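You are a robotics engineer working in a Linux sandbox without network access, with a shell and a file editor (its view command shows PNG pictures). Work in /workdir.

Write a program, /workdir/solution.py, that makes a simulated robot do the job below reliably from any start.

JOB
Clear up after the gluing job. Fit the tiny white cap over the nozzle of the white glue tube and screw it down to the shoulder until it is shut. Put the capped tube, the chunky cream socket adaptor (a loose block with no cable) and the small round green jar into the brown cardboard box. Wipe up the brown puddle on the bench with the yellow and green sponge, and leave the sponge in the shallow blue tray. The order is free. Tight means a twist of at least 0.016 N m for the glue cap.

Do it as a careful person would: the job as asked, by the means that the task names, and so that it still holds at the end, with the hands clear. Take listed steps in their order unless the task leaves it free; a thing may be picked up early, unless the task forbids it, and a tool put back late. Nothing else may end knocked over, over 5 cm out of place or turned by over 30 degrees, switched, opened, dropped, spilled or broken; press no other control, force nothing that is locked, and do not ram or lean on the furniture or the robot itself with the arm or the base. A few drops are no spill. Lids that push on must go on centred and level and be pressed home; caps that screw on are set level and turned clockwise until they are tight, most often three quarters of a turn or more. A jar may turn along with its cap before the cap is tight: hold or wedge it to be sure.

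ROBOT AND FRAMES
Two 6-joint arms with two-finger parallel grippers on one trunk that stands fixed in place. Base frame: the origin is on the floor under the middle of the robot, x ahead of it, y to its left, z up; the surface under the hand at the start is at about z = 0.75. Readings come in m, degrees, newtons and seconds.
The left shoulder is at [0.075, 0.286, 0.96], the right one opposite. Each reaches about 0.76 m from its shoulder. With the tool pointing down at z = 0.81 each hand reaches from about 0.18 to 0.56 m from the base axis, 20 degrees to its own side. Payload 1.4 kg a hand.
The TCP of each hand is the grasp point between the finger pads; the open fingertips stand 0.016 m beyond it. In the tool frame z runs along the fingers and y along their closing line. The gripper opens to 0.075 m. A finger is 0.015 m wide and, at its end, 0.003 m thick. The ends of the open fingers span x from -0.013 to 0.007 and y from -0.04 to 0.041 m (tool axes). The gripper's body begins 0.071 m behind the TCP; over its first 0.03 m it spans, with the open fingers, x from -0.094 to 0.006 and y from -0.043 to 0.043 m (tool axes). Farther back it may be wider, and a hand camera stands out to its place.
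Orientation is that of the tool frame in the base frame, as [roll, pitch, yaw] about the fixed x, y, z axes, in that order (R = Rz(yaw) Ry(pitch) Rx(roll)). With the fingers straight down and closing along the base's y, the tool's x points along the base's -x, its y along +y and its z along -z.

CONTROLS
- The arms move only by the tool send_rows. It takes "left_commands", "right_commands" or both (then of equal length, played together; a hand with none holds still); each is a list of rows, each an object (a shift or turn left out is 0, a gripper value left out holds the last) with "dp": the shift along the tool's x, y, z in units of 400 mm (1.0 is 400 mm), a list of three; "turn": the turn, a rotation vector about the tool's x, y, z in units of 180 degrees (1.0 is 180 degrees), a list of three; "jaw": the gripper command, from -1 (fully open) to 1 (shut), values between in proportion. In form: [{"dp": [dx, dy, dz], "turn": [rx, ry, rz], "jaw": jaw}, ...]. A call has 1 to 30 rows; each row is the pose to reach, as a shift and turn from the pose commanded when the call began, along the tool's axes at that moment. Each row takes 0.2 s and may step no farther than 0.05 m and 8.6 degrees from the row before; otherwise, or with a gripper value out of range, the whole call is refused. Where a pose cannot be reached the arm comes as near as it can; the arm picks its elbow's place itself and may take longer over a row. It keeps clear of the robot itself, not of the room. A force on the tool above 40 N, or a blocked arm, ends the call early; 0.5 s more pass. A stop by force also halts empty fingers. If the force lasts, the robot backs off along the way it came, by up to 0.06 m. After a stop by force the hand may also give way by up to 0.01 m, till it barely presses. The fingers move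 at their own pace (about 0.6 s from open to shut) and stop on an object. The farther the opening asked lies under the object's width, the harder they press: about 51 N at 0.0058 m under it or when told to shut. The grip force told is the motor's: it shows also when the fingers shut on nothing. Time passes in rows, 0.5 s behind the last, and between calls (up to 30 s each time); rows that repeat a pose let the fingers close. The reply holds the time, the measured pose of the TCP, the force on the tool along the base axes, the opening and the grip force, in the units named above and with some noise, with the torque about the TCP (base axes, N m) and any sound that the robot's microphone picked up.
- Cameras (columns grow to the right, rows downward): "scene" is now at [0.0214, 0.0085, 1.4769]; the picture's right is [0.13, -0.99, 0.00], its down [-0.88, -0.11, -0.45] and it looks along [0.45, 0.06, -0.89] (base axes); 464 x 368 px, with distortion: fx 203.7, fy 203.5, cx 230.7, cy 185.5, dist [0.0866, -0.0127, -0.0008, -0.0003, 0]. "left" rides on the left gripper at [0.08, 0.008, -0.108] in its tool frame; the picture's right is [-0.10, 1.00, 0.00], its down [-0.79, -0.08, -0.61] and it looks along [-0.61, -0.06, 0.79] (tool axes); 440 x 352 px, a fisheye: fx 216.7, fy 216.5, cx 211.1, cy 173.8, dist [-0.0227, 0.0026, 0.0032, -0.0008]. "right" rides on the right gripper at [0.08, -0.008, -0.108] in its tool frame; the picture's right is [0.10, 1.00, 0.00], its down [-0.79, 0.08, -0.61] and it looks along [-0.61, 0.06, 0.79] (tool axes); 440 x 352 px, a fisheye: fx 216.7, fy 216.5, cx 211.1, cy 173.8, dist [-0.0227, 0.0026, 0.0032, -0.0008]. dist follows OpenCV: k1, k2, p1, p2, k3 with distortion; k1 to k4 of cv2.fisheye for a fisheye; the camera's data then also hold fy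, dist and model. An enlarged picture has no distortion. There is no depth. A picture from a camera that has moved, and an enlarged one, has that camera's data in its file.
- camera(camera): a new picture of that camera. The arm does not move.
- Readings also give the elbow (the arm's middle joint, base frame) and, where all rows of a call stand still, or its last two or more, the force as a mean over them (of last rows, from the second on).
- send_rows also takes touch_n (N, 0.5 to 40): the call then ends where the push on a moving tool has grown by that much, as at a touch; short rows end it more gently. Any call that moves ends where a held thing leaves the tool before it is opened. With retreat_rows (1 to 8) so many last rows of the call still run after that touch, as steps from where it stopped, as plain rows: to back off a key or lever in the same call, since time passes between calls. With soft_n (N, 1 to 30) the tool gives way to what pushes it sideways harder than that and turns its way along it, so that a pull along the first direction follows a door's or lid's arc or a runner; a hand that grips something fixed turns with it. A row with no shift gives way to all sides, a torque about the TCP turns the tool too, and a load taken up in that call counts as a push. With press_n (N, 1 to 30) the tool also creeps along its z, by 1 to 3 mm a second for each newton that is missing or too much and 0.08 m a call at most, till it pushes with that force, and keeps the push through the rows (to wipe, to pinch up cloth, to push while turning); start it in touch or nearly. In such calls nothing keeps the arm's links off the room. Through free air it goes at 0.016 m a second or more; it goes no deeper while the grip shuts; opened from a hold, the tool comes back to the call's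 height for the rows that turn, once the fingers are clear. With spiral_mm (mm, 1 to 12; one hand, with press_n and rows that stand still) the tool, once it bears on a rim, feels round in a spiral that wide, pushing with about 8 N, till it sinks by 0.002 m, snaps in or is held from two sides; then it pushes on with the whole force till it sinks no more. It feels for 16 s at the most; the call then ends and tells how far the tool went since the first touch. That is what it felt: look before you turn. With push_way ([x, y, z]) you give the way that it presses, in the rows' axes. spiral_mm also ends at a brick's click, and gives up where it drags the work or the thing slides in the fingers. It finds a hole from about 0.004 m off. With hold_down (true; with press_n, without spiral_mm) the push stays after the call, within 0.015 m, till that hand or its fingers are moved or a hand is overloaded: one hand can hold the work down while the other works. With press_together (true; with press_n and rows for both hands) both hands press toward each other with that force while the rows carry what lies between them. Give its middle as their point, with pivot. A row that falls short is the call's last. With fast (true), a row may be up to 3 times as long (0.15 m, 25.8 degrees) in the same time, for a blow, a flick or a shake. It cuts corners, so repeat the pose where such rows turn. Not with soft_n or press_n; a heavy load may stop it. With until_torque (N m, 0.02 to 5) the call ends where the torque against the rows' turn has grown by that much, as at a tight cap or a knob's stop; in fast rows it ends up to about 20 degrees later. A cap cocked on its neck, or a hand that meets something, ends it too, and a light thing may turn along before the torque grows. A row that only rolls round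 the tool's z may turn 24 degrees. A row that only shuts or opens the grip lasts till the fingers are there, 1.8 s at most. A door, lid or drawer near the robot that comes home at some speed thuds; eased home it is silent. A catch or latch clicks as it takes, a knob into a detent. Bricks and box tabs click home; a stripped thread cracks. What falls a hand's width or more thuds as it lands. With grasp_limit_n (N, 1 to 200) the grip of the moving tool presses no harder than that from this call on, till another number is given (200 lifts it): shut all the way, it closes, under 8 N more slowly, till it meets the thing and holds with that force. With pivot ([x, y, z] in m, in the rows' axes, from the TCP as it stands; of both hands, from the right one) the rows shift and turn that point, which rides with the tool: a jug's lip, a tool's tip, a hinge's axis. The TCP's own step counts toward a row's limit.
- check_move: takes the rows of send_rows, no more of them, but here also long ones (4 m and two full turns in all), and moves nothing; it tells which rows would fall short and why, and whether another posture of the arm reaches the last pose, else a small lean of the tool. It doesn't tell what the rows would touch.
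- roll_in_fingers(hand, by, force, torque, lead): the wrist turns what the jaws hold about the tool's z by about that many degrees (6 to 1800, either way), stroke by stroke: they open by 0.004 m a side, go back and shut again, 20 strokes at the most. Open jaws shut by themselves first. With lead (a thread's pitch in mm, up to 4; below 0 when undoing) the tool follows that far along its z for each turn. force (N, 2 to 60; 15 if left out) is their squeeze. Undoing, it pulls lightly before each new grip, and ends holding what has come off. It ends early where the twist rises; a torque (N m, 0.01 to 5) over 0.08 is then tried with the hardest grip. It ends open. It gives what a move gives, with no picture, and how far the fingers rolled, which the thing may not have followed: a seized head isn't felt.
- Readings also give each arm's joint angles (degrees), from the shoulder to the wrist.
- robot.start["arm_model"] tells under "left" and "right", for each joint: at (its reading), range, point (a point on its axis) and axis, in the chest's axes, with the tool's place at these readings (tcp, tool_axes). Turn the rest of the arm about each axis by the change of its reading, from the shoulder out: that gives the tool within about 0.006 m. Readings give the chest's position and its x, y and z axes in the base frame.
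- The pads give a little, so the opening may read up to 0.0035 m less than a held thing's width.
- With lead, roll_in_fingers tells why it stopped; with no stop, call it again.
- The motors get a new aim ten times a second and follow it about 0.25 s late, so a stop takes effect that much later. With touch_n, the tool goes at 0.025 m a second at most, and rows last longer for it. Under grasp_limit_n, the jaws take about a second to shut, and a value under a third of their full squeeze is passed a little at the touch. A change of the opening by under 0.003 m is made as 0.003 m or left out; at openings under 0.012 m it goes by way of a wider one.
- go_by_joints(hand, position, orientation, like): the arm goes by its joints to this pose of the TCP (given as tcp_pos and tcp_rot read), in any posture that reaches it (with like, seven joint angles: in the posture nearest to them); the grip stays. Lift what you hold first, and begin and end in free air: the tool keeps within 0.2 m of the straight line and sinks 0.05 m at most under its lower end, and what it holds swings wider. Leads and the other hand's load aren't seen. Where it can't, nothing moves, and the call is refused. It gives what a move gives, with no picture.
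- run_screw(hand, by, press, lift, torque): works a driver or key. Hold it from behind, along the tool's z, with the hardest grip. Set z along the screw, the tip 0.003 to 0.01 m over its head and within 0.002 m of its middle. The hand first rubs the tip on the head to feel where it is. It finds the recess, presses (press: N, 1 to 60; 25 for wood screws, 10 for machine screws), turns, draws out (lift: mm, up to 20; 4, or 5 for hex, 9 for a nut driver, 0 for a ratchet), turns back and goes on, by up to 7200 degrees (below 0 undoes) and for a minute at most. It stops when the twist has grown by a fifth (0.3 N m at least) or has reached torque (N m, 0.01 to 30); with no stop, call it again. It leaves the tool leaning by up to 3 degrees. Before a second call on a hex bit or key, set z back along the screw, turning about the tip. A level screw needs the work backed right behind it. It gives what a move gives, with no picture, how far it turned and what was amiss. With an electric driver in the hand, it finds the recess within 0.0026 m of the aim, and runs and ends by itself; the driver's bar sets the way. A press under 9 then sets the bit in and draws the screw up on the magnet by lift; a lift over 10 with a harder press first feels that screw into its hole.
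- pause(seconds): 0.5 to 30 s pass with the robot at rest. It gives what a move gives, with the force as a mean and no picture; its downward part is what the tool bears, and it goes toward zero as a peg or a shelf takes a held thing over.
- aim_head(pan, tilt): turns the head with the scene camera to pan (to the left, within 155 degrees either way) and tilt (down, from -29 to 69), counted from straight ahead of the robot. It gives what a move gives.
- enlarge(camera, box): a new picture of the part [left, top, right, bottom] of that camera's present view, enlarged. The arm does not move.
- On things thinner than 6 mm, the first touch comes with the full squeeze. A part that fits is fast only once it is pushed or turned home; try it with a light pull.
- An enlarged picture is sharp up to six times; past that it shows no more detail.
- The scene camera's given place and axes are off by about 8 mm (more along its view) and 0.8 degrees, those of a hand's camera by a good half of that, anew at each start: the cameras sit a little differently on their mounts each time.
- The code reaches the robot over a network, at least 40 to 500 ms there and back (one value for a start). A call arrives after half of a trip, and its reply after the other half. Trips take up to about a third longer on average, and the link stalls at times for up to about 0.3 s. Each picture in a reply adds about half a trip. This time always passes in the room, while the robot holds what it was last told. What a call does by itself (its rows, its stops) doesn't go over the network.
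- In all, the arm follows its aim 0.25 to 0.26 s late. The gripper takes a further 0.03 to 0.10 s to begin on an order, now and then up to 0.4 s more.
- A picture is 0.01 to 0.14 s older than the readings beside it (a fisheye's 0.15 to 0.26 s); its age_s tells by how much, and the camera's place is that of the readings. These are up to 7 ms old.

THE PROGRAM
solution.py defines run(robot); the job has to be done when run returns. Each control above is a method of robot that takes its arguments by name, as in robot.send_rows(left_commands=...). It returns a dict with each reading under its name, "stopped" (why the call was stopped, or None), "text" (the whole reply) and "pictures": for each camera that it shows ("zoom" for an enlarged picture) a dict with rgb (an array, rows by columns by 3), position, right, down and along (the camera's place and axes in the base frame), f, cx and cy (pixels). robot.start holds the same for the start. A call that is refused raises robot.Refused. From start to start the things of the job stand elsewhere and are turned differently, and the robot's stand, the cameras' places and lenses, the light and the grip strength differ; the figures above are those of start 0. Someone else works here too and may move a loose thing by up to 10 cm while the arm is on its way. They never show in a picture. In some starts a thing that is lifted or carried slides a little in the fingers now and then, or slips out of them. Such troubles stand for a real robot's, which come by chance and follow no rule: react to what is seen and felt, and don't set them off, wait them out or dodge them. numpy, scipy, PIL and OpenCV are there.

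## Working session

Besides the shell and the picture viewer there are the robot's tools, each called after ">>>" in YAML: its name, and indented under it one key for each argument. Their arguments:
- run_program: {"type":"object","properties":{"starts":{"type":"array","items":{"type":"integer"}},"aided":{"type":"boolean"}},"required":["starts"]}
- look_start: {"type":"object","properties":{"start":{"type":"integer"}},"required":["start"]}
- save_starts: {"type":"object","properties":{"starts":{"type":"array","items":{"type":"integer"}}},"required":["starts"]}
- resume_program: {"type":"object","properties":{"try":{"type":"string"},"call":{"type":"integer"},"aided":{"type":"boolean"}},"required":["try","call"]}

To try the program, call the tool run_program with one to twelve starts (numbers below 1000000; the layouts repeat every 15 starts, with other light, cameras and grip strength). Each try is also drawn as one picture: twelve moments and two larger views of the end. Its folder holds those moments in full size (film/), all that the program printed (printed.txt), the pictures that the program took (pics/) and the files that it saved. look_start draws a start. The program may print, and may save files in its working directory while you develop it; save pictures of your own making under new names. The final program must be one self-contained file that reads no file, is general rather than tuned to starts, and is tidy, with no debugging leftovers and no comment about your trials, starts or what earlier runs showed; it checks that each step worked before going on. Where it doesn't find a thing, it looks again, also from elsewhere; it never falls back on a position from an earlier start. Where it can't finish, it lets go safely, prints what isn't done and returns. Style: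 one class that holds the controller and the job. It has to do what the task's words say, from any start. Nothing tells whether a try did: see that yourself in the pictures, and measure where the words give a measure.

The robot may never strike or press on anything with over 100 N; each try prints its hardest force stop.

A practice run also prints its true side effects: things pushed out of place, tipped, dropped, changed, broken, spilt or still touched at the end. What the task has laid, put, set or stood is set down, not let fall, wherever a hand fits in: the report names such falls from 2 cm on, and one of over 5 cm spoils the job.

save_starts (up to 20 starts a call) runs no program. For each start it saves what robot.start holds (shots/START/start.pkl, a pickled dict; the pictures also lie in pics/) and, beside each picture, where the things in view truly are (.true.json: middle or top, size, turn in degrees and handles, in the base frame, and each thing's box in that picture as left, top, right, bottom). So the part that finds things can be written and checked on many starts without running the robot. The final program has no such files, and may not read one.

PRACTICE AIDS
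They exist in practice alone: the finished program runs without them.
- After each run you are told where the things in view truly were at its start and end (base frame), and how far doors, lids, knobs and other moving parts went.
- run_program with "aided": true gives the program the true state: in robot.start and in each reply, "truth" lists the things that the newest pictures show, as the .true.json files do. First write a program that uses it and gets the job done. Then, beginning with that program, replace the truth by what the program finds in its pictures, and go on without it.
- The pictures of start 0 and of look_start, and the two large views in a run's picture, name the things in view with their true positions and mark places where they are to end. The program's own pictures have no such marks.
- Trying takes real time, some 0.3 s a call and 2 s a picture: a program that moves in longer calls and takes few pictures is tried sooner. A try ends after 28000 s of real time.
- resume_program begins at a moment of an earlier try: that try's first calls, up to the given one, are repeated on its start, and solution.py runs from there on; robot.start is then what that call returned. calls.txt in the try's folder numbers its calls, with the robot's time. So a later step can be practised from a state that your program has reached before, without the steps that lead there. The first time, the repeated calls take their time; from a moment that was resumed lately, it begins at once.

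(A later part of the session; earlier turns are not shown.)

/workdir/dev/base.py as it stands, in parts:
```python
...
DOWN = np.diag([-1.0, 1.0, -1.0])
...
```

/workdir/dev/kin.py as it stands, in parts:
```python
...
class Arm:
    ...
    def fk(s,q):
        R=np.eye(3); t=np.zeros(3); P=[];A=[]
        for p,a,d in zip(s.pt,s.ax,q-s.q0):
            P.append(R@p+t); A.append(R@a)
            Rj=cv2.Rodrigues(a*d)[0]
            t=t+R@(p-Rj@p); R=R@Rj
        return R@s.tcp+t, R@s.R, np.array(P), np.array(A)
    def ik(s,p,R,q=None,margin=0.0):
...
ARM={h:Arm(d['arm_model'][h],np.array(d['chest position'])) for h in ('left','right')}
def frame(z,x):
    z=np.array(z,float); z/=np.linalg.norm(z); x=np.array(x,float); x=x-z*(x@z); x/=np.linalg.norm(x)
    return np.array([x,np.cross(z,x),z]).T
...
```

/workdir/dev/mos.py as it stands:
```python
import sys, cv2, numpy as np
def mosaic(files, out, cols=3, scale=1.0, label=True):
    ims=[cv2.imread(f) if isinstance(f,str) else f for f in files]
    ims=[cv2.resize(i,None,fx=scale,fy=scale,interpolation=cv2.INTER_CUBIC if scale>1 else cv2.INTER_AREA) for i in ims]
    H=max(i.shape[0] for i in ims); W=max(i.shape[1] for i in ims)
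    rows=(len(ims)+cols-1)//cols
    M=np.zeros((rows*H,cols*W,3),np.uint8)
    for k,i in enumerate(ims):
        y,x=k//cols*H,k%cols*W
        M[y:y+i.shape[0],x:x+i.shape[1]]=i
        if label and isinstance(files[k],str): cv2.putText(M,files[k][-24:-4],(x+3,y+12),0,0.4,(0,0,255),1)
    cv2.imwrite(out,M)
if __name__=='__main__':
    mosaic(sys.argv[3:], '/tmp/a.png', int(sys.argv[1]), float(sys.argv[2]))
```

>>> run_program:
  starts: [0]
  aided: true

```text
start 0: the program ran to its end; ended at 58 s after 61 calls; force stops 0; side effects: sponge was laid on the spill, not wiped over it; picture: runs/004_start0/film.png
truly, at the start (base frame, m): screen glue tube middle [0.5, -0.058, 0.796], turned 89.0 degrees; box for repaired phones middle [0.429, 0.378, 0.78], turned 37.0 degrees; cream socket adaptor middle [0.5, -0.064, 0.769], turned 90.0 degrees; flux jar middle [0.52, 0.07, 0.762], turned 90.0 degrees; sponge middle [0.402, -0.338, 0.766]; parts tray top [0.52, -0.29, 0.751], turned 88.0 degrees; green flux lid middle [0.52, 0.07, 0.771], turned 90.0 degrees; parts tray middle [0.52, -0.29, 0.759], turned 90.0 degrees; yellow screwdriver middle [0.613, -0.178, 0.756], turned 87.0 degrees; hot air heat knob middle [0.569, -0.402, 0.808], turned to -0.0 degrees (shut -120.0, open 120.0); hot air station flex middle [0.613, -0.032, 0.757]; red screwdriver middle [0.636, -0.188, 0.756], turned 98.0 degrees; hot air station plug middle [0.61, 0.2, 0.783], turned 90.0 degrees; hot air switch middle [0.574, -0.445, 0.807], turned to 12.0 degrees (shut 12.0, open -12.0)
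truly, at the end (base frame, m): screen glue tube middle [0.5, -0.058, 0.796], turned 89.0 degrees; box for repaired phones middle [0.429, 0.378, 0.78], turned 37.0 degrees; cream socket adaptor middle [0.5, -0.064, 0.769], turned 90.0 degrees; flux jar middle [0.52, 0.07, 0.762], turned 90.0 degrees; sponge middle [0.402, -0.338, 0.766]; parts tray top [0.52, -0.29, 0.751], turned 88.0 degrees; glue cap middle [0.5, -0.17, 0.76], turned 90.0 degrees; parts tray middle [0.52, -0.29, 0.759], turned 90.0 degrees; green flux lid middle [0.52, 0.07, 0.771], turned 90.0 degrees; yellow screwdriver middle [0.613, -0.178, 0.756], turned 87.0 degrees; hot air station flex middle [0.613, -0.032, 0.757]; red screwdriver middle [0.636, -0.188, 0.756], turned 98.0 degrees; grey phone battery middle [0.645, 0.05, 0.753], turned 172.0 degrees; hot air heat knob middle [0.569, -0.402, 0.808], turned to -0.0 degrees (shut -120.0, open 120.0); hot air station plug middle [0.61, 0.2, 0.783], turned 90.0 degrees; board brush middle [0.725, -0.17, 0.758], turned 94.0 degrees
truly, parts that move: hot air heat knob turns from -120 (shut) to 120 (open) degrees: -0 at the start, -0 to -0 on the way, -0 at the end; hot air switch turns from 12 (shut) to -12 (open) degrees: 12 at the start, 12 to 12 on the way, 12 at the end
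4.4] None []
45.2 right cmd [ 0.419 -0.118  0.95 ] err mm [-0.5  0.6 -2.8] rot err [ 0.2  0.6 -0.2] F [3.4, 2.5, 0.9] w 0.075 j [24.2, 41.0, 0.0, 56.5, 83.0, 89.6, 24.4] None []
46.1 right cmd [ 0.419 -0.119  0.95 ] err mm [-0.5  1.3 -2.8] rot err [ 0.2  0.6 -0.2] F [1.9, 1.4, -0.8] w 0.075 j [24.2, 41.0, 0.0, 56.5, 83.0, 89.6, 24.4] None []
47.0 right cmd [ 0.419 -0.12   0.95 ] err mm [-0.8  1.5 -3.4] rot err [ 0.1  0.8 -0.3] F [6.2, 3.5, 1.2] w 0.075 j [24.1, 40.9, 0.0, 56.7, 83.0, 89.6, 24.4] None []
47.9 right cmd [ 0.419 -0.121  0.95 ] err mm [-1.7  1.1 -4.9] rot err [ 0.   0.9 -0.3] F [7.0, 3.9, 1.2] w 0.075 j [24.0, 40.8, 0.0, 57.4, 82.7, 89.6, 24.3] None []
48.8 right cmd [ 0.419 -0.121  0.951] err mm [-2.1  1.1 -5.9] rot err [ 0.   1.  -0.3] F [4.5, 2.2, 0.6] w 0.075 j [24.0, 40.7, 0.0, 57.4, 82.8, 89.6, 24.3] None []
49.8 right cmd [ 0.419 -0.121  0.952] err mm [-1.9  0.8 -6.8] rot err [ 0.   1.  -0.3] F [2.5, 1.4, -0.6] w 0.075 j [24.0, 40.7, 0.0, 57.4, 82.8, 89.6, 24.3] None []
50.6 right cmd [ 0.419 -0.121  0.953] err mm [-2.2  1.  -6.7] rot err [ 0.   1.  -0.3] F [0.6, 0.1, -2.6] w 0.075 j [24.0, 40.7, 0.0, 57.3, 83.0, 89.6, 24.3] None []
51.5 right cmd [ 0.419 -0.121  0.954] err mm [-0.7  1.5 -4.4] rot err [ 0.1  0.6 -0.3] F [-1.3, -0.7, -1.7] w 0.075 j [24.0, 40.7, 0.0, 56.4, 83.4, 89.6, 24.3] None []
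52.4 right cmd [ 0.419 -0.121  0.955] err mm [-0.6  1.5 -5.2] rot err [ 0.2  0.6 -0.3] F [0.2, 0.3, -0.9] w 0.075 j [24.0, 40.7, 0.0, 56.4, 83.4, 89.6, 24.3] None []
53.3 right cmd [ 0.419 -0.121  0.954] err mm [-0.6  1.4 -4.2] rot err [ 0.2  0.6 -0.3] F [0.0, -0.2, -1.2] w 0.075 j [24.0, 40.7, 0.0, 56.4, 83.4, 89.6, 24.3] None []
54.2 right cmd [ 0.419 -0.121  0.953] err mm [-0.4  1.5 -3.2] rot err [ 0.2  0.5 -0.3] F [0.9, 2.1, 0.1] w 0.075 j [24.0, 40.7, 0.0, 56.4, 83.4, 89.6, 24.3] None []
55.1 right cmd [ 0.419 -0.121  0.952] err mm [-0.6  1.6 -2.7] rot err [ 0.2  0.6 -0.3] F [9.8, 4.0, 1.6] w 0.075 j [24.0, 40.7, 0.0, 56.5, 83.3, 89.6, 24.3] None []
56.0 right cmd [ 0.419 -0.121  0.951] err mm [-0.5  1.6 -2.2] rot err [ 0.2  0.6 -0.3] F [4.6, 1.7, 2.2] w 0.075 j [24.0, 40.7, 0.0, 56.5, 83.2, 89.6, 24.3] None []
57.0 right cmd [ 0.419 -0.121  0.95 ] err mm [-2.   0.7 -3.7] rot err [ 0.   0.9 -0.3] F [-1.6, -0.6, -0.2] w 0.075 j [23.9, 40.6, 0.0, 57.4, 82.8, 89.6, 24.2] None []
57.9 right cmd [ 0.419 -0.121  0.949] err mm [-1.8  1.2 -2.8] rot err [ 0.1  0.8 -0.3] F [2.0, 1.6, 0.5] w 0.075 j [24.0, 40.6, 0.0, 57.4, 82.7, 89.6, 24.3] None []
```

```bash
cd /workdir/runs/004_start0; cut -c1-130 printed.txt | head -40; ls pics/*.png | tr '\n' ' '; cd pics; python3 /workdir/dev/mos.py 3 1.2 $(ls *.png | sed -n 11,13p)
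```

```text
2.5 left cmd [0.27 0.42 1.  ] err mm [ 0.2 -1.8 -0.8] rot err [ 0.3  0.3 -0. ] F [-2.3, -1.1, -1.2] w 0.075 j [-24.7, 2.0, 0.0, 98
2.5 right cmd [ 0.27 -0.48  1.  ] err mm [-1.1  0.8 -2.3] rot err [-0.3  0.  -0.1] F [-5.2, 4.7, -3.8] w 0.075 j [-35.2, 8.2, 0.0,
9.0 left cmd [0.38 0.1  0.92] err mm [ 2.5  0.1 -1.6] rot err [ 0.4 -0.1  0.1] F [2.3, 0.5, 1.3] w 0.075 j [10.3, 9.9, 0.0, 129.7,
10.2 left cmd [ 0.4  -0.02  0.92] err mm [-12.2  90.8   2.3] rot err [36.1 -7.3 -6.4] F [0.6, 0.2, 1.2] w 0.075 j [13.0, 14.1, 0.0
12.3 right cmd [ 0.36 -0.22  0.95] err mm [-4.8 -0.6 -1.3] rot err [ 0.2  0.2 -0. ] F [-5.5, -1.9, -2.6] w 0.075 j [13.1, 17.1, 0.
right hand would fall short: row 1 (row 1: joint 4 at its end (1 is at the shoulder); short by 0.087 m and 0.0 degrees; no clear p
15.5 left cmd [0.27 0.42 1.  ] err mm [  79.9 -231.9   31.6] rot err [-21.2  16.8  49.9] F [-4.5, -1.0, -2.8] w 0.075 j [1.8, 15.1
17.2 right cmd [ 0.4  -0.15  0.9 ] err mm [-3.1 -0.6 -0.4] rot err [ 0.4  0.1 -0. ] F [-5.0, -2.8, -0.7] w 0.075 j [21.3, 32.2, 0.
19.0 right cmd [ 0.45 -0.15  0.85] err mm [-3.5  2.2  1.2] rot err [ 0.4 -0.1 -0.3] F [-6.1, -1.1, 0.1] w 0.075 j [19.3, 45.7, 0.0
20.9 right cmd [ 0.35 -0.15  0.85] err mm [-1.3  0.7 -2.4] rot err [ 0.1  0.7 -0. ] F [3.3, 0.2, 0.7] w 0.075 j [24.2, 27.0, 0.0, 
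23.0 right cmd [ 0.4  -0.25  0.86] err mm [-1.3  0.7  1.4] rot err [ 0.3 -0.4 -0.4] F [-3.4, -1.3, 0.0] w 0.075 j [7.4, 29.0, 0.0,
25.5 right cmd [ 0.4  -0.05  0.86] err mm [0.3 0.2 4.1] rot err [ 0.8 -0.3  0.1] F [-4.6, -4.0, -0.2] w 0.075 j [32.9, 45.1, 0.0, 
27.5 right cmd [ 0.42 -0.12  0.95] err mm [-1.9  0.4 -4.9] rot err [ 0.2  0.6 -0.5] F [3.0, 2.9, 0.1] w 0.075 j [24.0, 40.6, 0.0, 
28.4 right cmd [ 0.421 -0.12   0.95 ] err mm [-2.   0.9 -2.7] rot err [ 0.3  0.4 -0.4] F [-6.9, -3.1, -3.5] w 0.075 j [24.0, 40.6,
29.3 right cmd [ 0.422 -0.12   0.95 ] err mm [-1.7  1.4 -0.3] rot err [ 0.4 -0.  -0.4] F [-4.5, -1.6, -3.1] w 0.075 j [24.0, 40.6,
30.3 right cmd [ 0.423 -0.12   0.95 ] err mm [-1.4  1.5  1.8] rot err [ 0.6 -0.3 -0.4] F [-6.4, -1.8, -2.4] w 0.075 j [23.9, 40.7,
31.2 right cmd [ 0.424 -0.12   0.95 ] err mm [-1.4  2.   1.9] rot err [ 0.6 -0.3 -0.4] F [-5.7, -2.2, -1.8] w 0.075 j [23.9, 41.0,
32.1 right cmd [ 0.425 -0.12   0.95 ] err mm [-1.3  2.4  2.1] rot err [ 0.6 -0.3 -0.4] F [-8.1, -2.6, -1.9] w 0.075 j [23.9, 41.4,
33.0 right cmd [ 0.424 -0.12   0.95 ] err mm [0.  2.5 2.2] rot err [ 0.6 -0.4 -0.4] F [-1.0, -0.4, -0.3] w 0.075 j [23.9, 41.4, 0.
33.9 right cmd [ 0.423 -0.12   0.95 ] err mm [-0.6  2.6  1. ] rot err [ 0.5 -0.1 -0.3] F [8.1, 3.3, 3.0] w 0.075 j [24.0, 41.3, 0.
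34.9 right cmd [ 0.422 -0.12   0.95 ] err mm [-1.2  1.3 -1.6] rot err [ 0.2  0.4 -0.3] F [3.3, 1.5, 1.4] w 0.075 j [24.0, 41.4, 0.
35.8 right cmd [ 0.421 -0.12   0.95 ] err mm [-0.9  0.9 -3.1] rot err [ 0.1  0.7 -0.4] F [4.5, 2.5, 1.0] w 0.075 j [23.9, 41.3, 0.
36.7 right cmd [ 0.42 -0.12  0.95] err mm [-1.2  0.5 -4.3] rot err [ 0.   0.9 -0.3] F [7.5, 3.8, 1.4] w 0.075 j [24.0, 41.1, 0.0, 
37.6 right cmd [ 0.419 -0.12   0.95 ] err mm [-0.3  0.5 -4.4] rot err [ 0.   0.9 -0.3] F [6.1, 2.2, 1.3] w 0.075 j [24.0, 41.1, 0.
38.5 right cmd [ 0.419 -0.119  0.95 ] err mm [-1.4  0.6 -4. ] rot err [ 0.   0.9 -0.2] F [1.3, 0.1, 0.8] w 0.075 j [24.2, 41.0, 0.
39.4 right cmd [ 0.419 -0.118  0.95 ] err mm [-1.3 -0.5 -4. ] rot err [ 0.   0.9 -0.2] F [1.6, 0.8, 0.1] w 0.075 j [24.1, 41.0, 0.
40.6 right cmd [ 0.419 -0.117  0.95 ] err mm [-1.5 -1.1 -4. ] rot err [ 0.   0.9 -0.1] F [1.9, -0.9, 0.8] w 0.075 j [24.2, 41.0, 0
41.5 right cmd [ 0.419 -0.116  0.95 ] err mm [-1.7 -1.8 -3.8] rot err [ 0.   0.9 -0.1] F [0.5, -0.4, -1.2] w 0.075 j [24.3, 41.0, 
42.5 right cmd [ 0.419 -0.115  0.95 ] err mm [-2.1 -1.8 -3.6] rot err [ 0.   0.9 -0.1] F [-5.7, -3.4, -2.8] w 0.075 j [24.4, 41.0,
43.4 right cmd [ 0.419 -0.116  0.95 ] err mm [-1.1 -0.6 -2.9] rot err [ 0.1  0.7 -0.1] F [-2.6, -1.6, -2.0] w 0.075 j [24.4, 41.0,
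44.3 right cmd [ 0.419 -0.117  0.95 ] err mm [-0.7 -0.7 -3. ] rot err [ 0.1  0.7 -0.2] F [-4.5, -2.5, -2.3] w 0.075 j [24.2, 41.0,
45.2 right cmd [ 0.419 -0.118  0.95 ] err mm [-0.5  0.6 -2.8] rot err [ 0.2  0.6 -0.2] F [3.4, 2.5, 0.9] w 0.075 j [24.2, 41.0, 0.
46.1 right cmd [ 0.419 -0.119  0.95 ] err mm [-0.5  1.3 -2.8] rot err [ 0.2  0.6 -0.2] F [1.9, 1.4, -0.8] w 0.075 j [24.2, 41.0, 0
47.0 right cmd [ 0.419 -0.12   0.95 ] err mm [-0.8  1.5 -3.4] rot err [ 0.1  0.8 -0.3] F [6.2, 3.5, 1.2] w 0.075 j [24.1, 40.9, 0.
47.9 right cmd [ 0.419 -0.121  0.95 ] err mm [-1.7  1.1 -4.9] rot err [ 0.   0.9 -0.3] F [7.0, 3.9, 1.2] w 0.075 j [24.0, 40.8, 0.
48.8 right cmd [ 0.419 -0.121  0.951] err mm [-2.1  1.1 -5.9] rot err [ 0.   1.  -0.3] F [4.5, 2.2, 0.6] w 0.075 j [24.0, 40.7, 0.
49.8 right cmd [ 0.419 -0.121  0.952] err mm [-1.9  0.8 -6.8] rot err [ 0.   1.  -0.3] F [2.5, 1.4, -0.6] w 0.075 j [24.0, 40.7, 0
50.6 right cmd [ 0.419 -0.121  0.953] err mm [-2.2  1.  -6.7] rot err [ 0.   1.  -0.3] F [0.6, 0.1, -2.6] w 0.075 j [24.0, 40.7, 0
51.5 right cmd [ 0.419 -0.121  0.954] err mm [-0.7  1.5 -4.4] rot err [ 0.1  0.6 -0.3] F [-1.3, -0.7, -1.7] w 0.075 j [24.0, 40.7,
52.4 right cmd [ 0.419 -0.121  0.955] err mm [-0.6  1.5 -5.2] rot err [ 0.2  0.6 -0.3] F [0.2, 0.3, -0.9] w 0.075 j [24.0, 40.7, 0
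pics/000_left.png pics/000_right.png pics/000_scene.png pics/003_scene.png pics/004_zoom.png pics/005_zoom.png pics/006_zoom.png pics/007_zoom.png pics/008_zoom.png pics/009_zoom.png pics/014_zoom.png pics/015_left.png pics/016_right.png pics/021_zoom.png pics/023_zoom.png pics/026_zoom.png pics/028_zoom.png pics/030_zoom.png 
```

View /tmp/a.png

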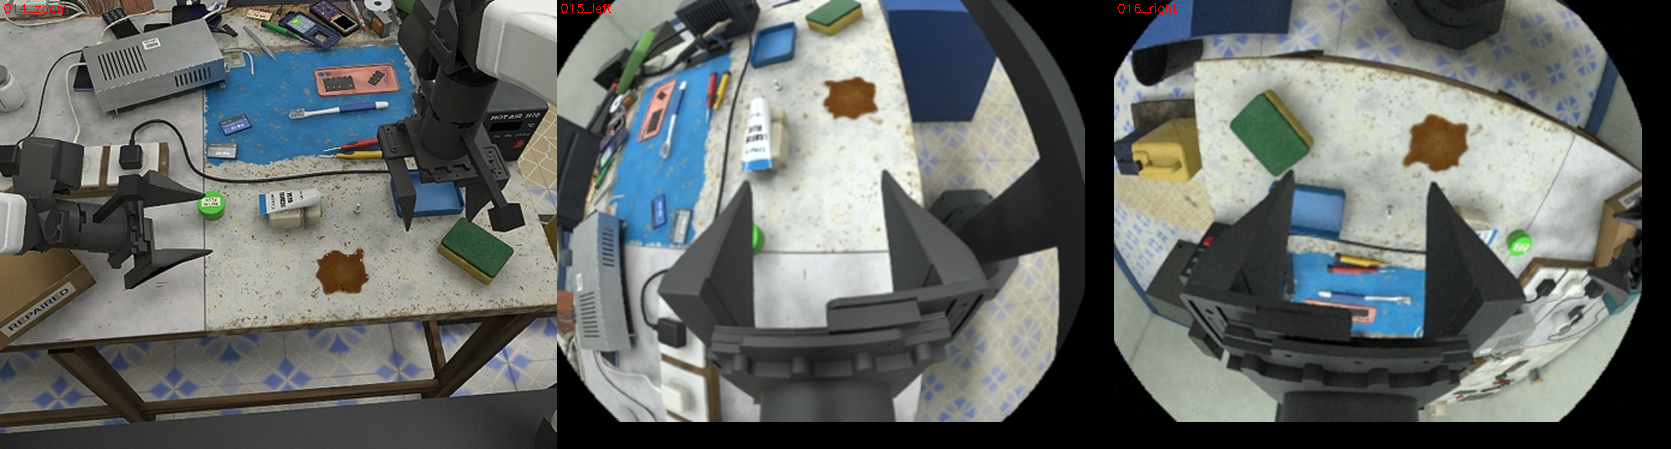

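```bash
cd /workdir/dev; cat > geo.py <<'EOF'
import numpy as np, cv2, pickle, glob
from scipy.spatial.transform import Rotation as Rot
np.set_printoptions(suppress=True, precision=4, linewidth=160)
class View:
    def __init__(s, pic):
        s.rgb = pic['rgb']; s.pos = np.array(pic['position'], float)
        s.R = Rot.from_matrix(np.array([pic['right'], pic['down'], pic['along']]).T).as_matrix()
        s.K = np.array([[pic['f'], 0, pic['cx']], [0, pic.get('fy', pic['f']), pic['cy']], [0, 0, 1.0]])
        s.model = pic.get('model'); s.dist = np.array(pic.get('dist', [0, 0, 0, 0]), float)
    def project(s, P):
        P = np.asarray(P, float); c = (P.reshape(-1, 3) - s.pos) @ s.R
        z = np.maximum(c[:, 2], 1e-6); x, y = c[:, 0] / z, c[:, 1] / z; k = s.dist
        if s.model == 'fisheye':
            r = np.hypot(c[:, 0], c[:, 1]) + 1e-12; t = np.arctan2(r, c[:, 2]); t2 = t * t
            g = t * (1 + t2 * (k[0] + t2 * (k[1] + t2 * (k[2] + t2 * k[3])))) / r
            x, y = c[:, 0] * g, c[:, 1] * g
        elif s.model:
            r2 = np.minimum(x * x + y * y, 4); g = 1 + r2 * (k[0] + r2 * (k[1] + r2 * k[4]))
            x, y = x * g + 2 * k[2] * x * y + k[3] * (r2 + 2 * x * x), y * g + k[2] * (r2 + 2 * y * y) + 2 * k[3] * x * y
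        return np.stack([x * s.K[0, 0] + s.K[0, 2], y * s.K[1, 1] + s.K[1, 2]], -1).reshape(P.shape[:-1] + (2,))
    def rays(s, uv):
        uv = np.asarray(uv, float); q = uv.reshape(-1, 1, 2)
        if s.model == 'fisheye': n = cv2.fisheye.undistortPoints(q, s.K, s.dist)
        else: n = cv2.undistortPoints(q, s.K, s.dist)
        d = np.c_[n.reshape(-1, 2), np.ones(len(n))] @ s.R.T
        return (d / np.linalg.norm(d, axis=1)[:, None]).reshape(uv.shape[:-1] + (3,))
    def at(s, uv, z):
        d = s.rays(uv); return s.pos + d * ((z - s.pos[2]) / d[..., 2:3])
    def plan(s, x0, x1, y0, y1, res, z=0.75):
        X, Y = np.meshgrid(np.arange(x1, x0, -res), np.arange(y1, y0, -res), indexing='ij')
        uv = s.project(np.stack([X, Y, np.full_like(X, z)], -1)).astype(np.float32)
        h, w = s.rgb.shape[:2]
        ok = (uv[..., 0] > 1) & (uv[..., 0] < w - 2) & (uv[..., 1] > 1) & (uv[..., 1] < h - 2)
        return cv2.remap(s.rgb, uv[..., 0], uv[..., 1], cv2.INTER_CUBIC), ok
def load(f):
    r = pickle.load(open(f, 'rb')); return r, View(list(r['pictures'].values())[0])
EOF
cat > t1.py <<'EOF'
from geo import *
import time
D='/workdir/runs/004_start0/'
ext=(0.25,0.70,-0.5,0.5); res=0.0007
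M=None
for f in sorted(glob.glob(D+'r00[2-7]_zoom.pkl')):
    r,v=load(f); im,ok=v.plan(*ext,res)
    if M is None: M=im*0
    M[ok]=im[ok]
cv2.imwrite('/tmp/a.png',M[:,:,::-1])
sift=cv2.SIFT_create(contrastThreshold=0.01)
g=lambda i: cv2.cvtColor(i,cv2.COLOR_RGB2GRAY)
t=time.time(); km,dm=sift.detectAndCompute(g(M),None); print(len(km),time.time()-t)
xyz=lambda p: np.c_[ext[1]-p[:,1]*res, ext[3]-p[:,0]*res, np.full(len(p),0.75)]
for f in sorted(glob.glob(D+'r*_rz.pkl'))+glob.glob(D+'r*_right.pkl')+glob.glob(D+'r*_left.pkl'):
    t=time.time()
    r,v=load(f); im,ok=v.plan(*ext,res)
    k,d=sift.detectAndCompute(g(im),ok.astype(np.uint8))
    m=cv2.BFMatcher().knnMatch(d,dm,k=2); m=[a for a,b in m if a.distance<0.8*b.distance]
    A=xyz(np.array([k[a.queryIdx].pt for a in m])); B=xyz(np.array([km[a.trainIdx].pt for a in m]))
    H,inl=cv2.findHomography(A[:,:2],B[:,:2],cv2.RANSAC,0.001); inl=inl.ravel()>0
    c=(A[inl]-v.pos)@v.R; n=c[:,:2]/c[:,2:]
    _,rv,tv=cv2.solvePnP(B[inl],n,np.eye(3),None,cv2.Rodrigues(v.R.T)[0],(-v.R.T@v.pos).reshape(3,1),True)
    R=cv2.Rodrigues(rv)[0].T; p=-R@tv.ravel()
    h='left' if 'left' in f else 'right'
    dR=R@v.R.T; tcp=np.array(r[h+'_tcp_pos'])
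    print(f[-12:],len(k),len(m),inl.sum(),'dcam',(p-v.pos)*1000,'drot',np.degrees(Rot.from_matrix(dR).as_rotvec()).round(2),'dtcp',((p+dR@(tcp-v.pos)-tcp)*1000).round(1),'%.2f'%(time.time()-t))
EOF
python3 t1.py
```

```text
9973 0.3033711910247803Traceback (most recent call last):
  File "/workdir/dev/t1.py", line 26, in <module>
    dR=R@v.R.T; tcp=np.array(r[h+'_tcp_pos'])
                             ~^^^^^^^^^^^^^^
KeyError: 'right_tcp_pos'
```

View /tmp/a.png

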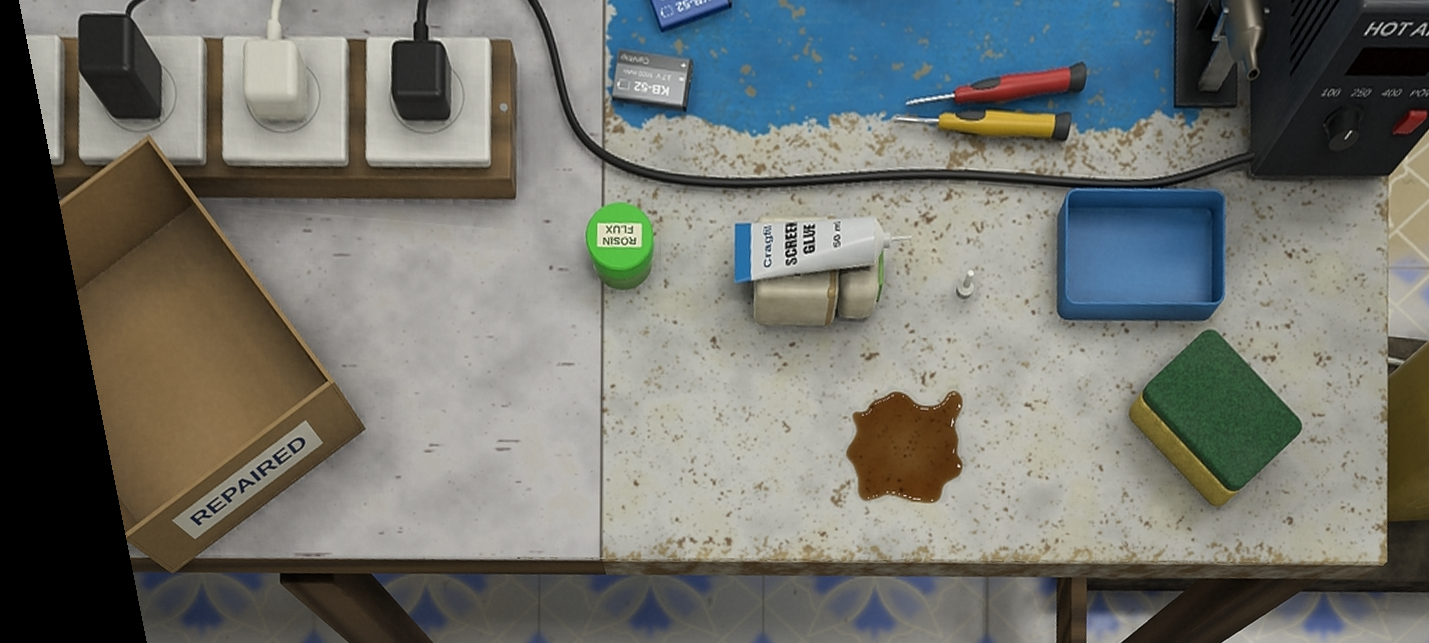

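```bash
cd /workdir/dev; cat >> geo.py <<'EOF'
def mount(start, h):
    R = Rot.from_euler('xyz', start[h + '_tcp_rot'], degrees=True).as_matrix(); v = View(start['pictures'][h])
    return R.T @ (v.pos - start[h + '_tcp_pos']), R.T @ v.R
EOF
python3 - <<'EOF'
from geo import *
for h in ('left','right'):
    L=[mount(pickle.load(open(f'/workdir/shots/{s}/start.pkl','rb')),h) for s in range(15)]
    print(h,np.mean([l[0] for l in L],0),np.std([l[0] for l in L],0)); print(np.mean([l[1] for l in L],0).T, np.std([l[1] for l in L],0).max())
for s in range(15):
    p=pickle.load(open(f'/workdir/shots/{s}/start.pkl','rb'))['pictures']
    print([(p[c]['f'],p[c]['cx'],p[c]['cy']) for c in p])
EOF
sed -i "s/tcp=np.array(r\[h+'_tcp_pos'\])/mp,mR=mount(pickle.load(open('\/workdir\/shots\/0\/start.pkl','rb')),h); tcp=v.pos-v.R@mR.T@mp/" t1.py; python3 t1.py
```

```text
left [ 0.0798  0.0079 -0.1068] [0.0006 0.0004 0.0002]
[[-0.0971  0.9953  0.0003]
 [-0.7868 -0.0766 -0.6125]
 [-0.6096 -0.0597  0.7905]] 0.0011967644228679597
right [ 0.0799 -0.0079 -0.1075] [0.0004 0.0005 0.0001]
[[ 0.0976  0.9952  0.0002]
 [-0.7867  0.0773 -0.6125]
 [-0.6096  0.0597  0.7905]] 0.0011343324413583661
[(203.7, 230.7, 185.5), (216.7, 211.1, 173.8), (216.7, 211.1, 173.8)]
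[(185.6, 230.7, 185.5), (216.7, 211.1, 173.8), (216.7, 211.1, 173.8)]
[(215.9, 230.7, 185.5), (216.7, 211.1, 173.8), (216.7, 211.1, 173.8)]
[(190.5, 230.7, 185.5), (216.7, 211.1, 173.8), (216.7, 211.1, 173.8)]
[(172.2, 230.7, 185.5), (216.7, 211.1, 173.8), (216.7, 211.1, 173.8)]
[(179.0, 230.7, 185.5), (216.7, 211.1, 173.8), (216.7, 211.1, 173.8)]
[(229.5, 230.7, 185.5), (216.7, 211.1, 173.8), (216.7, 211.1, 173.8)]
[(159.3, 230.7, 185.5), (216.7, 211.1, 173.8), (216.7, 211.1, 173.8)]
[(228.4, 230.7, 185.5), (216.7, 211.1, 173.8), (216.7, 211.1, 173.8)]
[(178.6, 230.7, 185.5), (216.7, 211.1, 173.8), (216.7, 211.1, 173.8)]
[(188.7, 230.7, 185.5), (216.7, 211.1, 173.8), (216.7, 211.1, 173.8)]
[(202.9, 230.7, 185.5), (216.7, 211.1, 173.8), (216.7, 211.1, 173.8)]
[(220.3, 230.7, 185.5), (216.7, 211.1, 173.8), (216.7, 211.1, 173.8)]
[(161.3, 230.7, 185.5), (216.7, 211.1, 173.8), (216.7, 211.1, 173.8)]
[(176.6, 230.7, 185.5), (216.7, 211.1, 173.8), (216.7, 211.1, 173.8)]
9973 0.27403950691223145
/r011_rz.pkl 4399 573 441 dcam [ 3.8797 -4.9313 -2.806 ] drot [-2.37  0.81  3.19] dtcp [ 1.9 -5.  -4.3] 0.42
/r012_rz.pkl 3288 535 430 dcam [ 2.6155 -2.897  -2.9056] drot [-2.34  0.93  3.41] dtcp [ 0.4 -2.6 -4.5] 0.33
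/r013_rz.pkl 2946 378 296 dcam [ 3.8148 -5.4818 -2.8294] drot [-2.39  0.68  3.21] dtcp [ 2.1 -5.7 -4.1] 0.30
/r014_rz.pkl 3277 399 271 dcam [ 3.4574 -2.5277 -1.2346] drot [-2.    1.28  3.31] dtcp [ 0.6 -1.7 -3.3] 0.32
/r015_rz.pkl 3270 520 421 dcam [ 3.8164 -5.1715 -4.5448] drot [-2.58  0.25  3.32] dtcp [ 2.8 -5.4 -5.3] 0.33
10_right.pkl 2008 142 54 dcam [ 4.3103 -4.1493 -1.8554] drot [-1.95  1.09  3.36] dtcp [ 1.7 -3.3 -3.6] 0.27
009_left.pkl 1200 96 35 dcam [15.168   1.6325 -8.7872] drot [ 0.55  3.7  -0.73] dtcp [  6.8   2.3 -11.7] 0.23
```

```bash
cd /workdir/dev; python3 - <<'EOF'
from kin import *
import re
np.set_printoptions(suppress=True,precision=2,linewidth=150)
A=ARM['right']
for l in open('/workdir/runs/004_start0/printed.txt'):
    if ' right cmd' not in l: continue
    g=[np.array([float(x) for x in re.split('[ ,]+',m.strip())]) for m in re.findall(r'\[([^\]]+)\]',l)[:5]]
    qc,_=A.ik(g[0],DOWN); qm,_=A.ik(g[0]+g[1]/1000,Rot.from_rotvec(np.radians(g[2])).as_matrix()@DOWN)
    print(g[0]*1000,np.degrees(qc-qm),np.degrees(qm), (np.degrees(qm)-g[4][[0,1,3,4,5,6]]).round(1)[:3])
EOF
```

```text
[ 270. -480. 1000.] [-0.12  0.49 -1.09  0.77 -0.25 -0.22] [-35.17   8.17  91.81  79.86  90.25 -35.07] [ 0. -0.  0.]
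[ 360. -220.  950.] [ 0.03  0.9  -1.52  0.47  0.24  0.03] [13.09 17.17 91.92 71.07 89.76 13.09] [-0.   0.1 -0.1]
[ 400. -150.  900.] [ 0.09  0.75 -1.29  0.59  0.41  0.09] [21.27 32.18 81.55 66.23 89.59 21.27] [-0. -0. -0.]
[ 450. -150.  850.] [-0.25  1.   -1.47  0.7   0.34 -0.55] [19.34 45.73 70.1  63.95 89.66 19.64] [0. 0. 0.]
[ 350. -150.  850.] [-0.01 -0.59  0.15 -0.16  0.38 -0.01] [ 24.22  26.98 102.12  51.5   89.62  24.22] [ 0.  -0.  -0.1]
[ 400. -250.  860.] [ 0.02  0.76 -0.77  0.44  0.24 -0.38] [ 7.42 29.04 95.34 55.19 89.76  7.82] [ 0.   0.  -0.1]
[400. -50. 860.] [ 0.18  0.85 -0.5   0.34  0.51  0.27] [32.9  45.13 68.13 66.06 89.49 32.81] [ 0.   0.  -0.1]
[ 420. -120.  950.] [ 0.06  0.11 -1.42  0.84  0.43 -0.44] [23.97 40.54 57.7  82.24 89.57 24.47] [-0.  -0.1  0.1]
[ 421. -120.  950.] [-0.01  0.29 -1.18  0.65  0.44 -0.41] [23.99 40.65 56.97 82.63 89.57 24.39] [-0.  0. -0.]
[ 422. -120.  950.] [-0.08  0.59 -1.07  0.64  0.36 -0.48] [24.01 40.65 56.35 82.84 89.64 24.41] [ 0.  0. -0.]
[ 423. -120.  950.] [-0.05  0.88 -1.03  0.67  0.42 -0.46] [23.93 40.66 55.81 83.02 89.58 24.33] [ 0. -0.  0.]
[ 424. -120.  950.] [-0.11  0.82 -0.9   0.6   0.42 -0.52] [23.94 41.02 55.17 83.3  89.58 24.34] [ 0.  0. -0.]
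[ 425. -120.  950.] [-0.15  0.73 -0.71  0.5   0.42 -0.56] [23.93 41.41 54.46 83.62 89.58 24.33] [ 0.  0. -0.]
[ 424. -120.  950.] [-0.11  0.44 -0.18  0.35  0.38 -0.52] [23.94 41.4  54.45 83.55 89.62 24.34] [ 0.  -0.  -0.1]
[ 423. -120.  950.] [-0.15  0.22 -0.14  0.21  0.42 -0.46] [24.03 41.31 54.92 83.48 89.59 24.33] [0. 0. 0.]
[ 422. -120.  950.] [-0.06 -0.09 -0.28  0.09  0.35 -0.36] [23.99 41.33 55.57 83.39 89.66 24.29] [-0.  -0.1 -0. ]
[ 421. -120.  950.] [ 0.02 -0.48 -0.03 -0.09  0.38 -0.37] [23.96 41.42 55.81 83.37 89.63 24.36] [ 0.1  0.1 -0.1]
[ 420. -120.  950.] [ 0.04 -0.6  -0.13 -0.09  0.37 -0.25] [23.99 41.25 56.41 83.17 89.63 24.29] [-0.   0.1 -0.3]
[ 419. -120.  950.] [ 0.09 -0.86  0.28 -0.24  0.37 -0.21] [24.   41.22 56.49 83.12 89.63 24.29] [-0.   0.1 -0.2]
[ 419. -119.  950.] [ 0.01 -0.57 -0.11 -0.14  0.37 -0.19] [24.19 41.06 56.66 83.11 89.63 24.39] [-0.   0.1 -0. ]
[ 419. -118.  950.] [ 0.15 -0.46 -0.3  -0.06  0.37 -0.05] [24.18 41.08 56.63 83.12 89.63 24.37] [ 0.1  0.1 -0.2]
[ 419. -117.  950.] [ 0.2  -0.33 -0.52  0.03  0.37  0.1 ] [24.24 41.09 56.62 83.12 89.63 24.34] [ 0.   0.1 -0.1]
[ 419. -116.  950.] [ 0.27 -0.19 -0.72  0.08  0.37  0.17] [24.29 41.07 56.6  83.16 89.63 24.39] [-0.   0.1 -0.2]
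[ 419. -115.  950.] [ 0.25 -0.08 -0.86  0.12  0.37  0.15] [24.43 41.09 56.52 83.22 89.63 24.53] [ 0.   0.1 -0.2]
[ 419. -116.  950.] [ 0.16 -0.26 -0.35  0.02  0.38  0.07] [24.4  41.14 56.24 83.22 89.62 24.49] [-0.   0.1 -0.3]
[ 419. -117.  950.] [ 0.21 -0.35 -0.22 -0.02  0.38  0.01] [24.24 41.1  56.33 83.17 89.62 24.43] [ 0.   0.1 -0.2]
[ 419. -118.  950.] [ 0.08 -0.41 -0.05  0.    0.43 -0.12] [24.24 41.03 56.38 83.06 89.57 24.44] [ 0.   0.  -0.1]
[ 419. -119.  950.] [-0.   -0.5   0.1  -0.06  0.43 -0.2 ] [24.21 40.99 56.45 83.03 89.57 24.41] [ 0.  -0.  -0.1]
[ 419. -120.  950.] [-0.03 -0.7   0.26 -0.25  0.42 -0.33] [24.12 41.06 56.51 83.13 89.58 24.42] [ 0.   0.2 -0.2]
[ 419. -121.  950.] [-0.05 -0.51 -0.42  0.11  0.37 -0.35] [24.02 40.75 57.4  82.68 89.63 24.32] [ 0.  -0.1  0. ]
[ 419. -121.  951.] [-0.06 -0.48 -0.72  0.29  0.41 -0.36] [24.03 40.75 57.42 82.76 89.59 24.33] [0. 0. 0.]
[ 419. -121.  952.] [-0.01 -0.46 -0.96  0.51  0.41 -0.31] [23.98 40.77 57.36 82.79 89.59 24.28] [-0.   0.1 -0. ]
[ 419. -121.  953.] [-0.05 -0.4  -1.05  0.53  0.41 -0.35] [24.02 40.75 57.15 83.03 89.59 24.32] [ 0.   0.  -0.2]
[ 419. -121.  954.] [-0.06 -0.44 -0.37  0.3   0.34 -0.36] [24.03 40.83 56.17 83.51 89.67 24.33] [ 0.   0.1 -0.2]
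[ 419. -121.  955.] [-0.02 -0.38 -0.65  0.57  0.43 -0.32] [23.99 40.82 56.16 83.5  89.57 24.29] [-0.   0.1 -0.2]
[ 419. -121.  954.] [-0.01 -0.41 -0.37  0.32  0.43 -0.31] [23.98 40.8  56.18 83.49 89.57 24.28] [-0.   0.1 -0.2]
[ 419. -121.  953.] [-0.03 -0.41 -0.14  0.17  0.39 -0.32] [23.99 40.75 56.24 83.39 89.62 24.29] [-0.   0.1 -0.2]
[ 419. -121.  952.] [-0.03 -0.5   0.12 -0.08  0.43 -0.33] [24.   40.81 56.28 83.39 89.57 24.3 ] [ 0.   0.1 -0.2]
[ 419. -121.  951.] [-0.03 -0.55  0.32 -0.23  0.43 -0.33] [24.   40.82 56.38 83.28 89.57 24.3 ] [-0.   0.1 -0.1]
[ 419. -121.  950.] [-0.02 -0.42 -0.31 -0.1   0.37 -0.32] [23.99 40.65 57.29 82.89 89.63 24.29] [ 0.1  0.  -0.1]
[ 419. -121.  949.] [-0.05 -0.4  -0.12 -0.18  0.42 -0.35] [24.02 40.59 57.39 82.72 89.58 24.32] [ 0. -0. -0.]
```

```bash
cd /workdir/dev; cat > t2.py <<'EOF'
from kin import *
np.set_printoptions(suppress=True,precision=2,linewidth=150)
L,Rr=ARM['left'],ARM['right']
rng=np.random.default_rng(0)
ang=np.radians(58)
nl=np.array([np.sin(ang),0,np.cos(ang)])
res=[]
mg=np.radians([10,10,10,10,10,10])
lo=L.lim[:,0]+mg; hi=L.lim[:,1]-mg; lo[2]=np.radians(40)
lo[0],hi[0]=np.radians([-10,75])
for i in range(150000):
    q=rng.uniform(lo,hi)
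    p,R,P,A=L.fk(q)
    n=R@nl; tip=p+0.05*n
    if not(0.36<tip[0]<0.56 and -0.22<tip[1]<0.12 and 0.84<tip[2]<1.02 and n[2]>0.45): continue
    if P[3:,2].min()<0.86: continue
    x=np.array([-1.,0,0]); 
    qr,e=Rr.ik(tip+n*0.03,frame(-n,x),margin=0.15)
    if e<1e-3 and qr[2]>np.radians(38): res.append((np.degrees(np.arcsin(n[2])),tip,n,R[:,2],np.degrees(q).round(),np.degrees(qr).round()))
res.sort(key=lambda r:-r[0])
print(len(res))
for r in res[:25]: print('%.0f'%r[0],*r[1:])
EOF
time python3 t2.py
```

```text
23
46 [0.43 0.02 0.99] [-0.29 -0.63  0.72] [-0.26 -0.94 -0.2 ] [11. 55. 72. 74. 12. 61.] [28. 18. 88. 36. 65. 43.]
40 [ 0.46 -0.02  1.01] [-0.26 -0.72  0.64] [-0.26 -0.92 -0.31] [15. 55. 60. 67. 18. 83.] [18. 22. 84. 38. 53. 38.]
38 [0.41 0.04 0.95] [-0.43 -0.66  0.62] [ 0.03 -0.99 -0.17] [  8.  39. 118. -20.  13. 102.] [ 34.  11. 113.   7.  72.  53.]
33 [ 0.43 -0.03  0.97] [-0.58 -0.6   0.54] [-0.16 -0.95 -0.25] [16. 49. 82. 25. 16. 80.] [ 25.   1. 123.   0.  73.  50.]
33 [ 0.4  -0.13  0.91] [-0.32 -0.78  0.54] [-0.5  -0.76 -0.41] [29. 74. 41. 74. 25. 91.] [  0.  11. 125.  13.  39.  25.]
32 [ 0.42 -0.01  0.92] [-0.16 -0.83  0.54] [-0.09 -0.9  -0.43] [ 14.  41. 104.  18.  27. 104.] [ 18.  23. 108.  11.  43.  40.]
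32 [ 0.38 -0.02  0.89] [-0.14 -0.83  0.53] [-0.3  -0.85 -0.42] [17. 47. 98. 39. 25. 95.] [ 18.  19. 120.   4.  41.  39.]
32 [0.44 0.03 0.96] [ 0.08 -0.84  0.53] [-0.17 -0.9  -0.4 ] [  8.  40.  93.  52.  24. 101.] [21. 42. 67. 48. 35. 30.]
32 [ 0.42 -0.08  0.95] [-0.66 -0.54  0.53] [-0.17 -0.97 -0.19] [ 23.  52.  88. -11.  17. 100.] [ 19.  -7. 136.  -5.  73.  46.]
31 [0.42 0.04 0.94] [-0.53 -0.68  0.51] [ 0.1  -0.98 -0.17] [  8.  40. 117. -31.  16. 100.] [ 33.  10. 124. -11.  74.  58.]
31 [ 0.36 -0.06  0.98] [-0.61 -0.61  0.51] [-0.08 -0.97 -0.21] [ 23.  34. 115. -25.  22. 107.] [ 25. -19. 140.   1.  73.  53.]
31 [0.39 0.   0.96] [-0.75 -0.43  0.51] [-0.31 -0.93 -0.2 ] [16. 60. 63. 71. 12. 33.] [ 42.  -5. 133.  -7. 101.  55.]
30 [ 0.45 -0.02  0.92] [ 0.17 -0.84  0.51] [-0.38 -0.88 -0.29] [14. 61. 70. 77. 19. 97.] [15. 52. 58. 65. 31. 12.]
30 [0.48 0.05 0.94] [-0.29 -0.82  0.5 ] [-0.07 -0.89 -0.44] [ 6. 51. 78. 49. 26. 78.] [24. 29. 98.  3. 51. 52.]
30 [0.49 0.04 0.89] [-0.18 -0.85  0.5 ] [ 0.01 -0.89 -0.45] [ 7. 52. 87. 27. 28. 93.] [20. 41. 89.  7. 43. 46.]
30 [ 0.52 -0.01  0.89] [-0.24 -0.83  0.49] [ 0.   -0.9  -0.44] [12. 60. 74. 23. 29. 98.] [15. 42. 89.  7. 42. 42.]
28 [0.42 0.05 0.89] [-0.01 -0.88  0.47] [-0.31 -0.84 -0.45] [ 6. 52. 87. 67. 30. 81.] [24. 36. 99.  7. 37. 44.]
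28 [0.49 0.06 0.89] [ 0.15 -0.87  0.47] [-0.17 -0.88 -0.44] [ 4. 56. 79. 58. 27. 97.] [21. 65. 44. 51. 30. 27.]
28 [ 0.48 -0.01  0.96] [-0.12 -0.88  0.46] [-0.27 -0.83 -0.49] [13. 59. 53. 77. 30. 90.] [14. 34. 83. 27. 35. 37.]
27 [0.45 0.04 0.93] [-0.16 -0.87  0.46] [ 0.09 -0.88 -0.48] [  7.  36. 107.  15.  31.  99.] [22. 32. 99.  4. 41. 49.]
27 [0.39 0.01 0.93] [-0.28 -0.85  0.46] [-0.17 -0.84 -0.51] [ 13.  37. 101.  39.  31.  86.] [ 23.  12. 126. -11.  48.  54.]
27 [0.41 0.11 0.94] [-0.39 -0.8   0.46] [ 0.28 -0.93 -0.23] [ -4.  31. 127. -21.  18.  89.] [ 37.  22. 113. -15.  67.  65.]
27 [0.47 0.02 0.99] [-0.63 -0.63  0.45] [ 0.03 -0.99 -0.16] [ 9. 45. 90. -4. 14. 89.] [ 29.  10. 115.  -7.  76.  58.]
real	0m12.527s
user	0m12.701s
sys	0m0.020s
```

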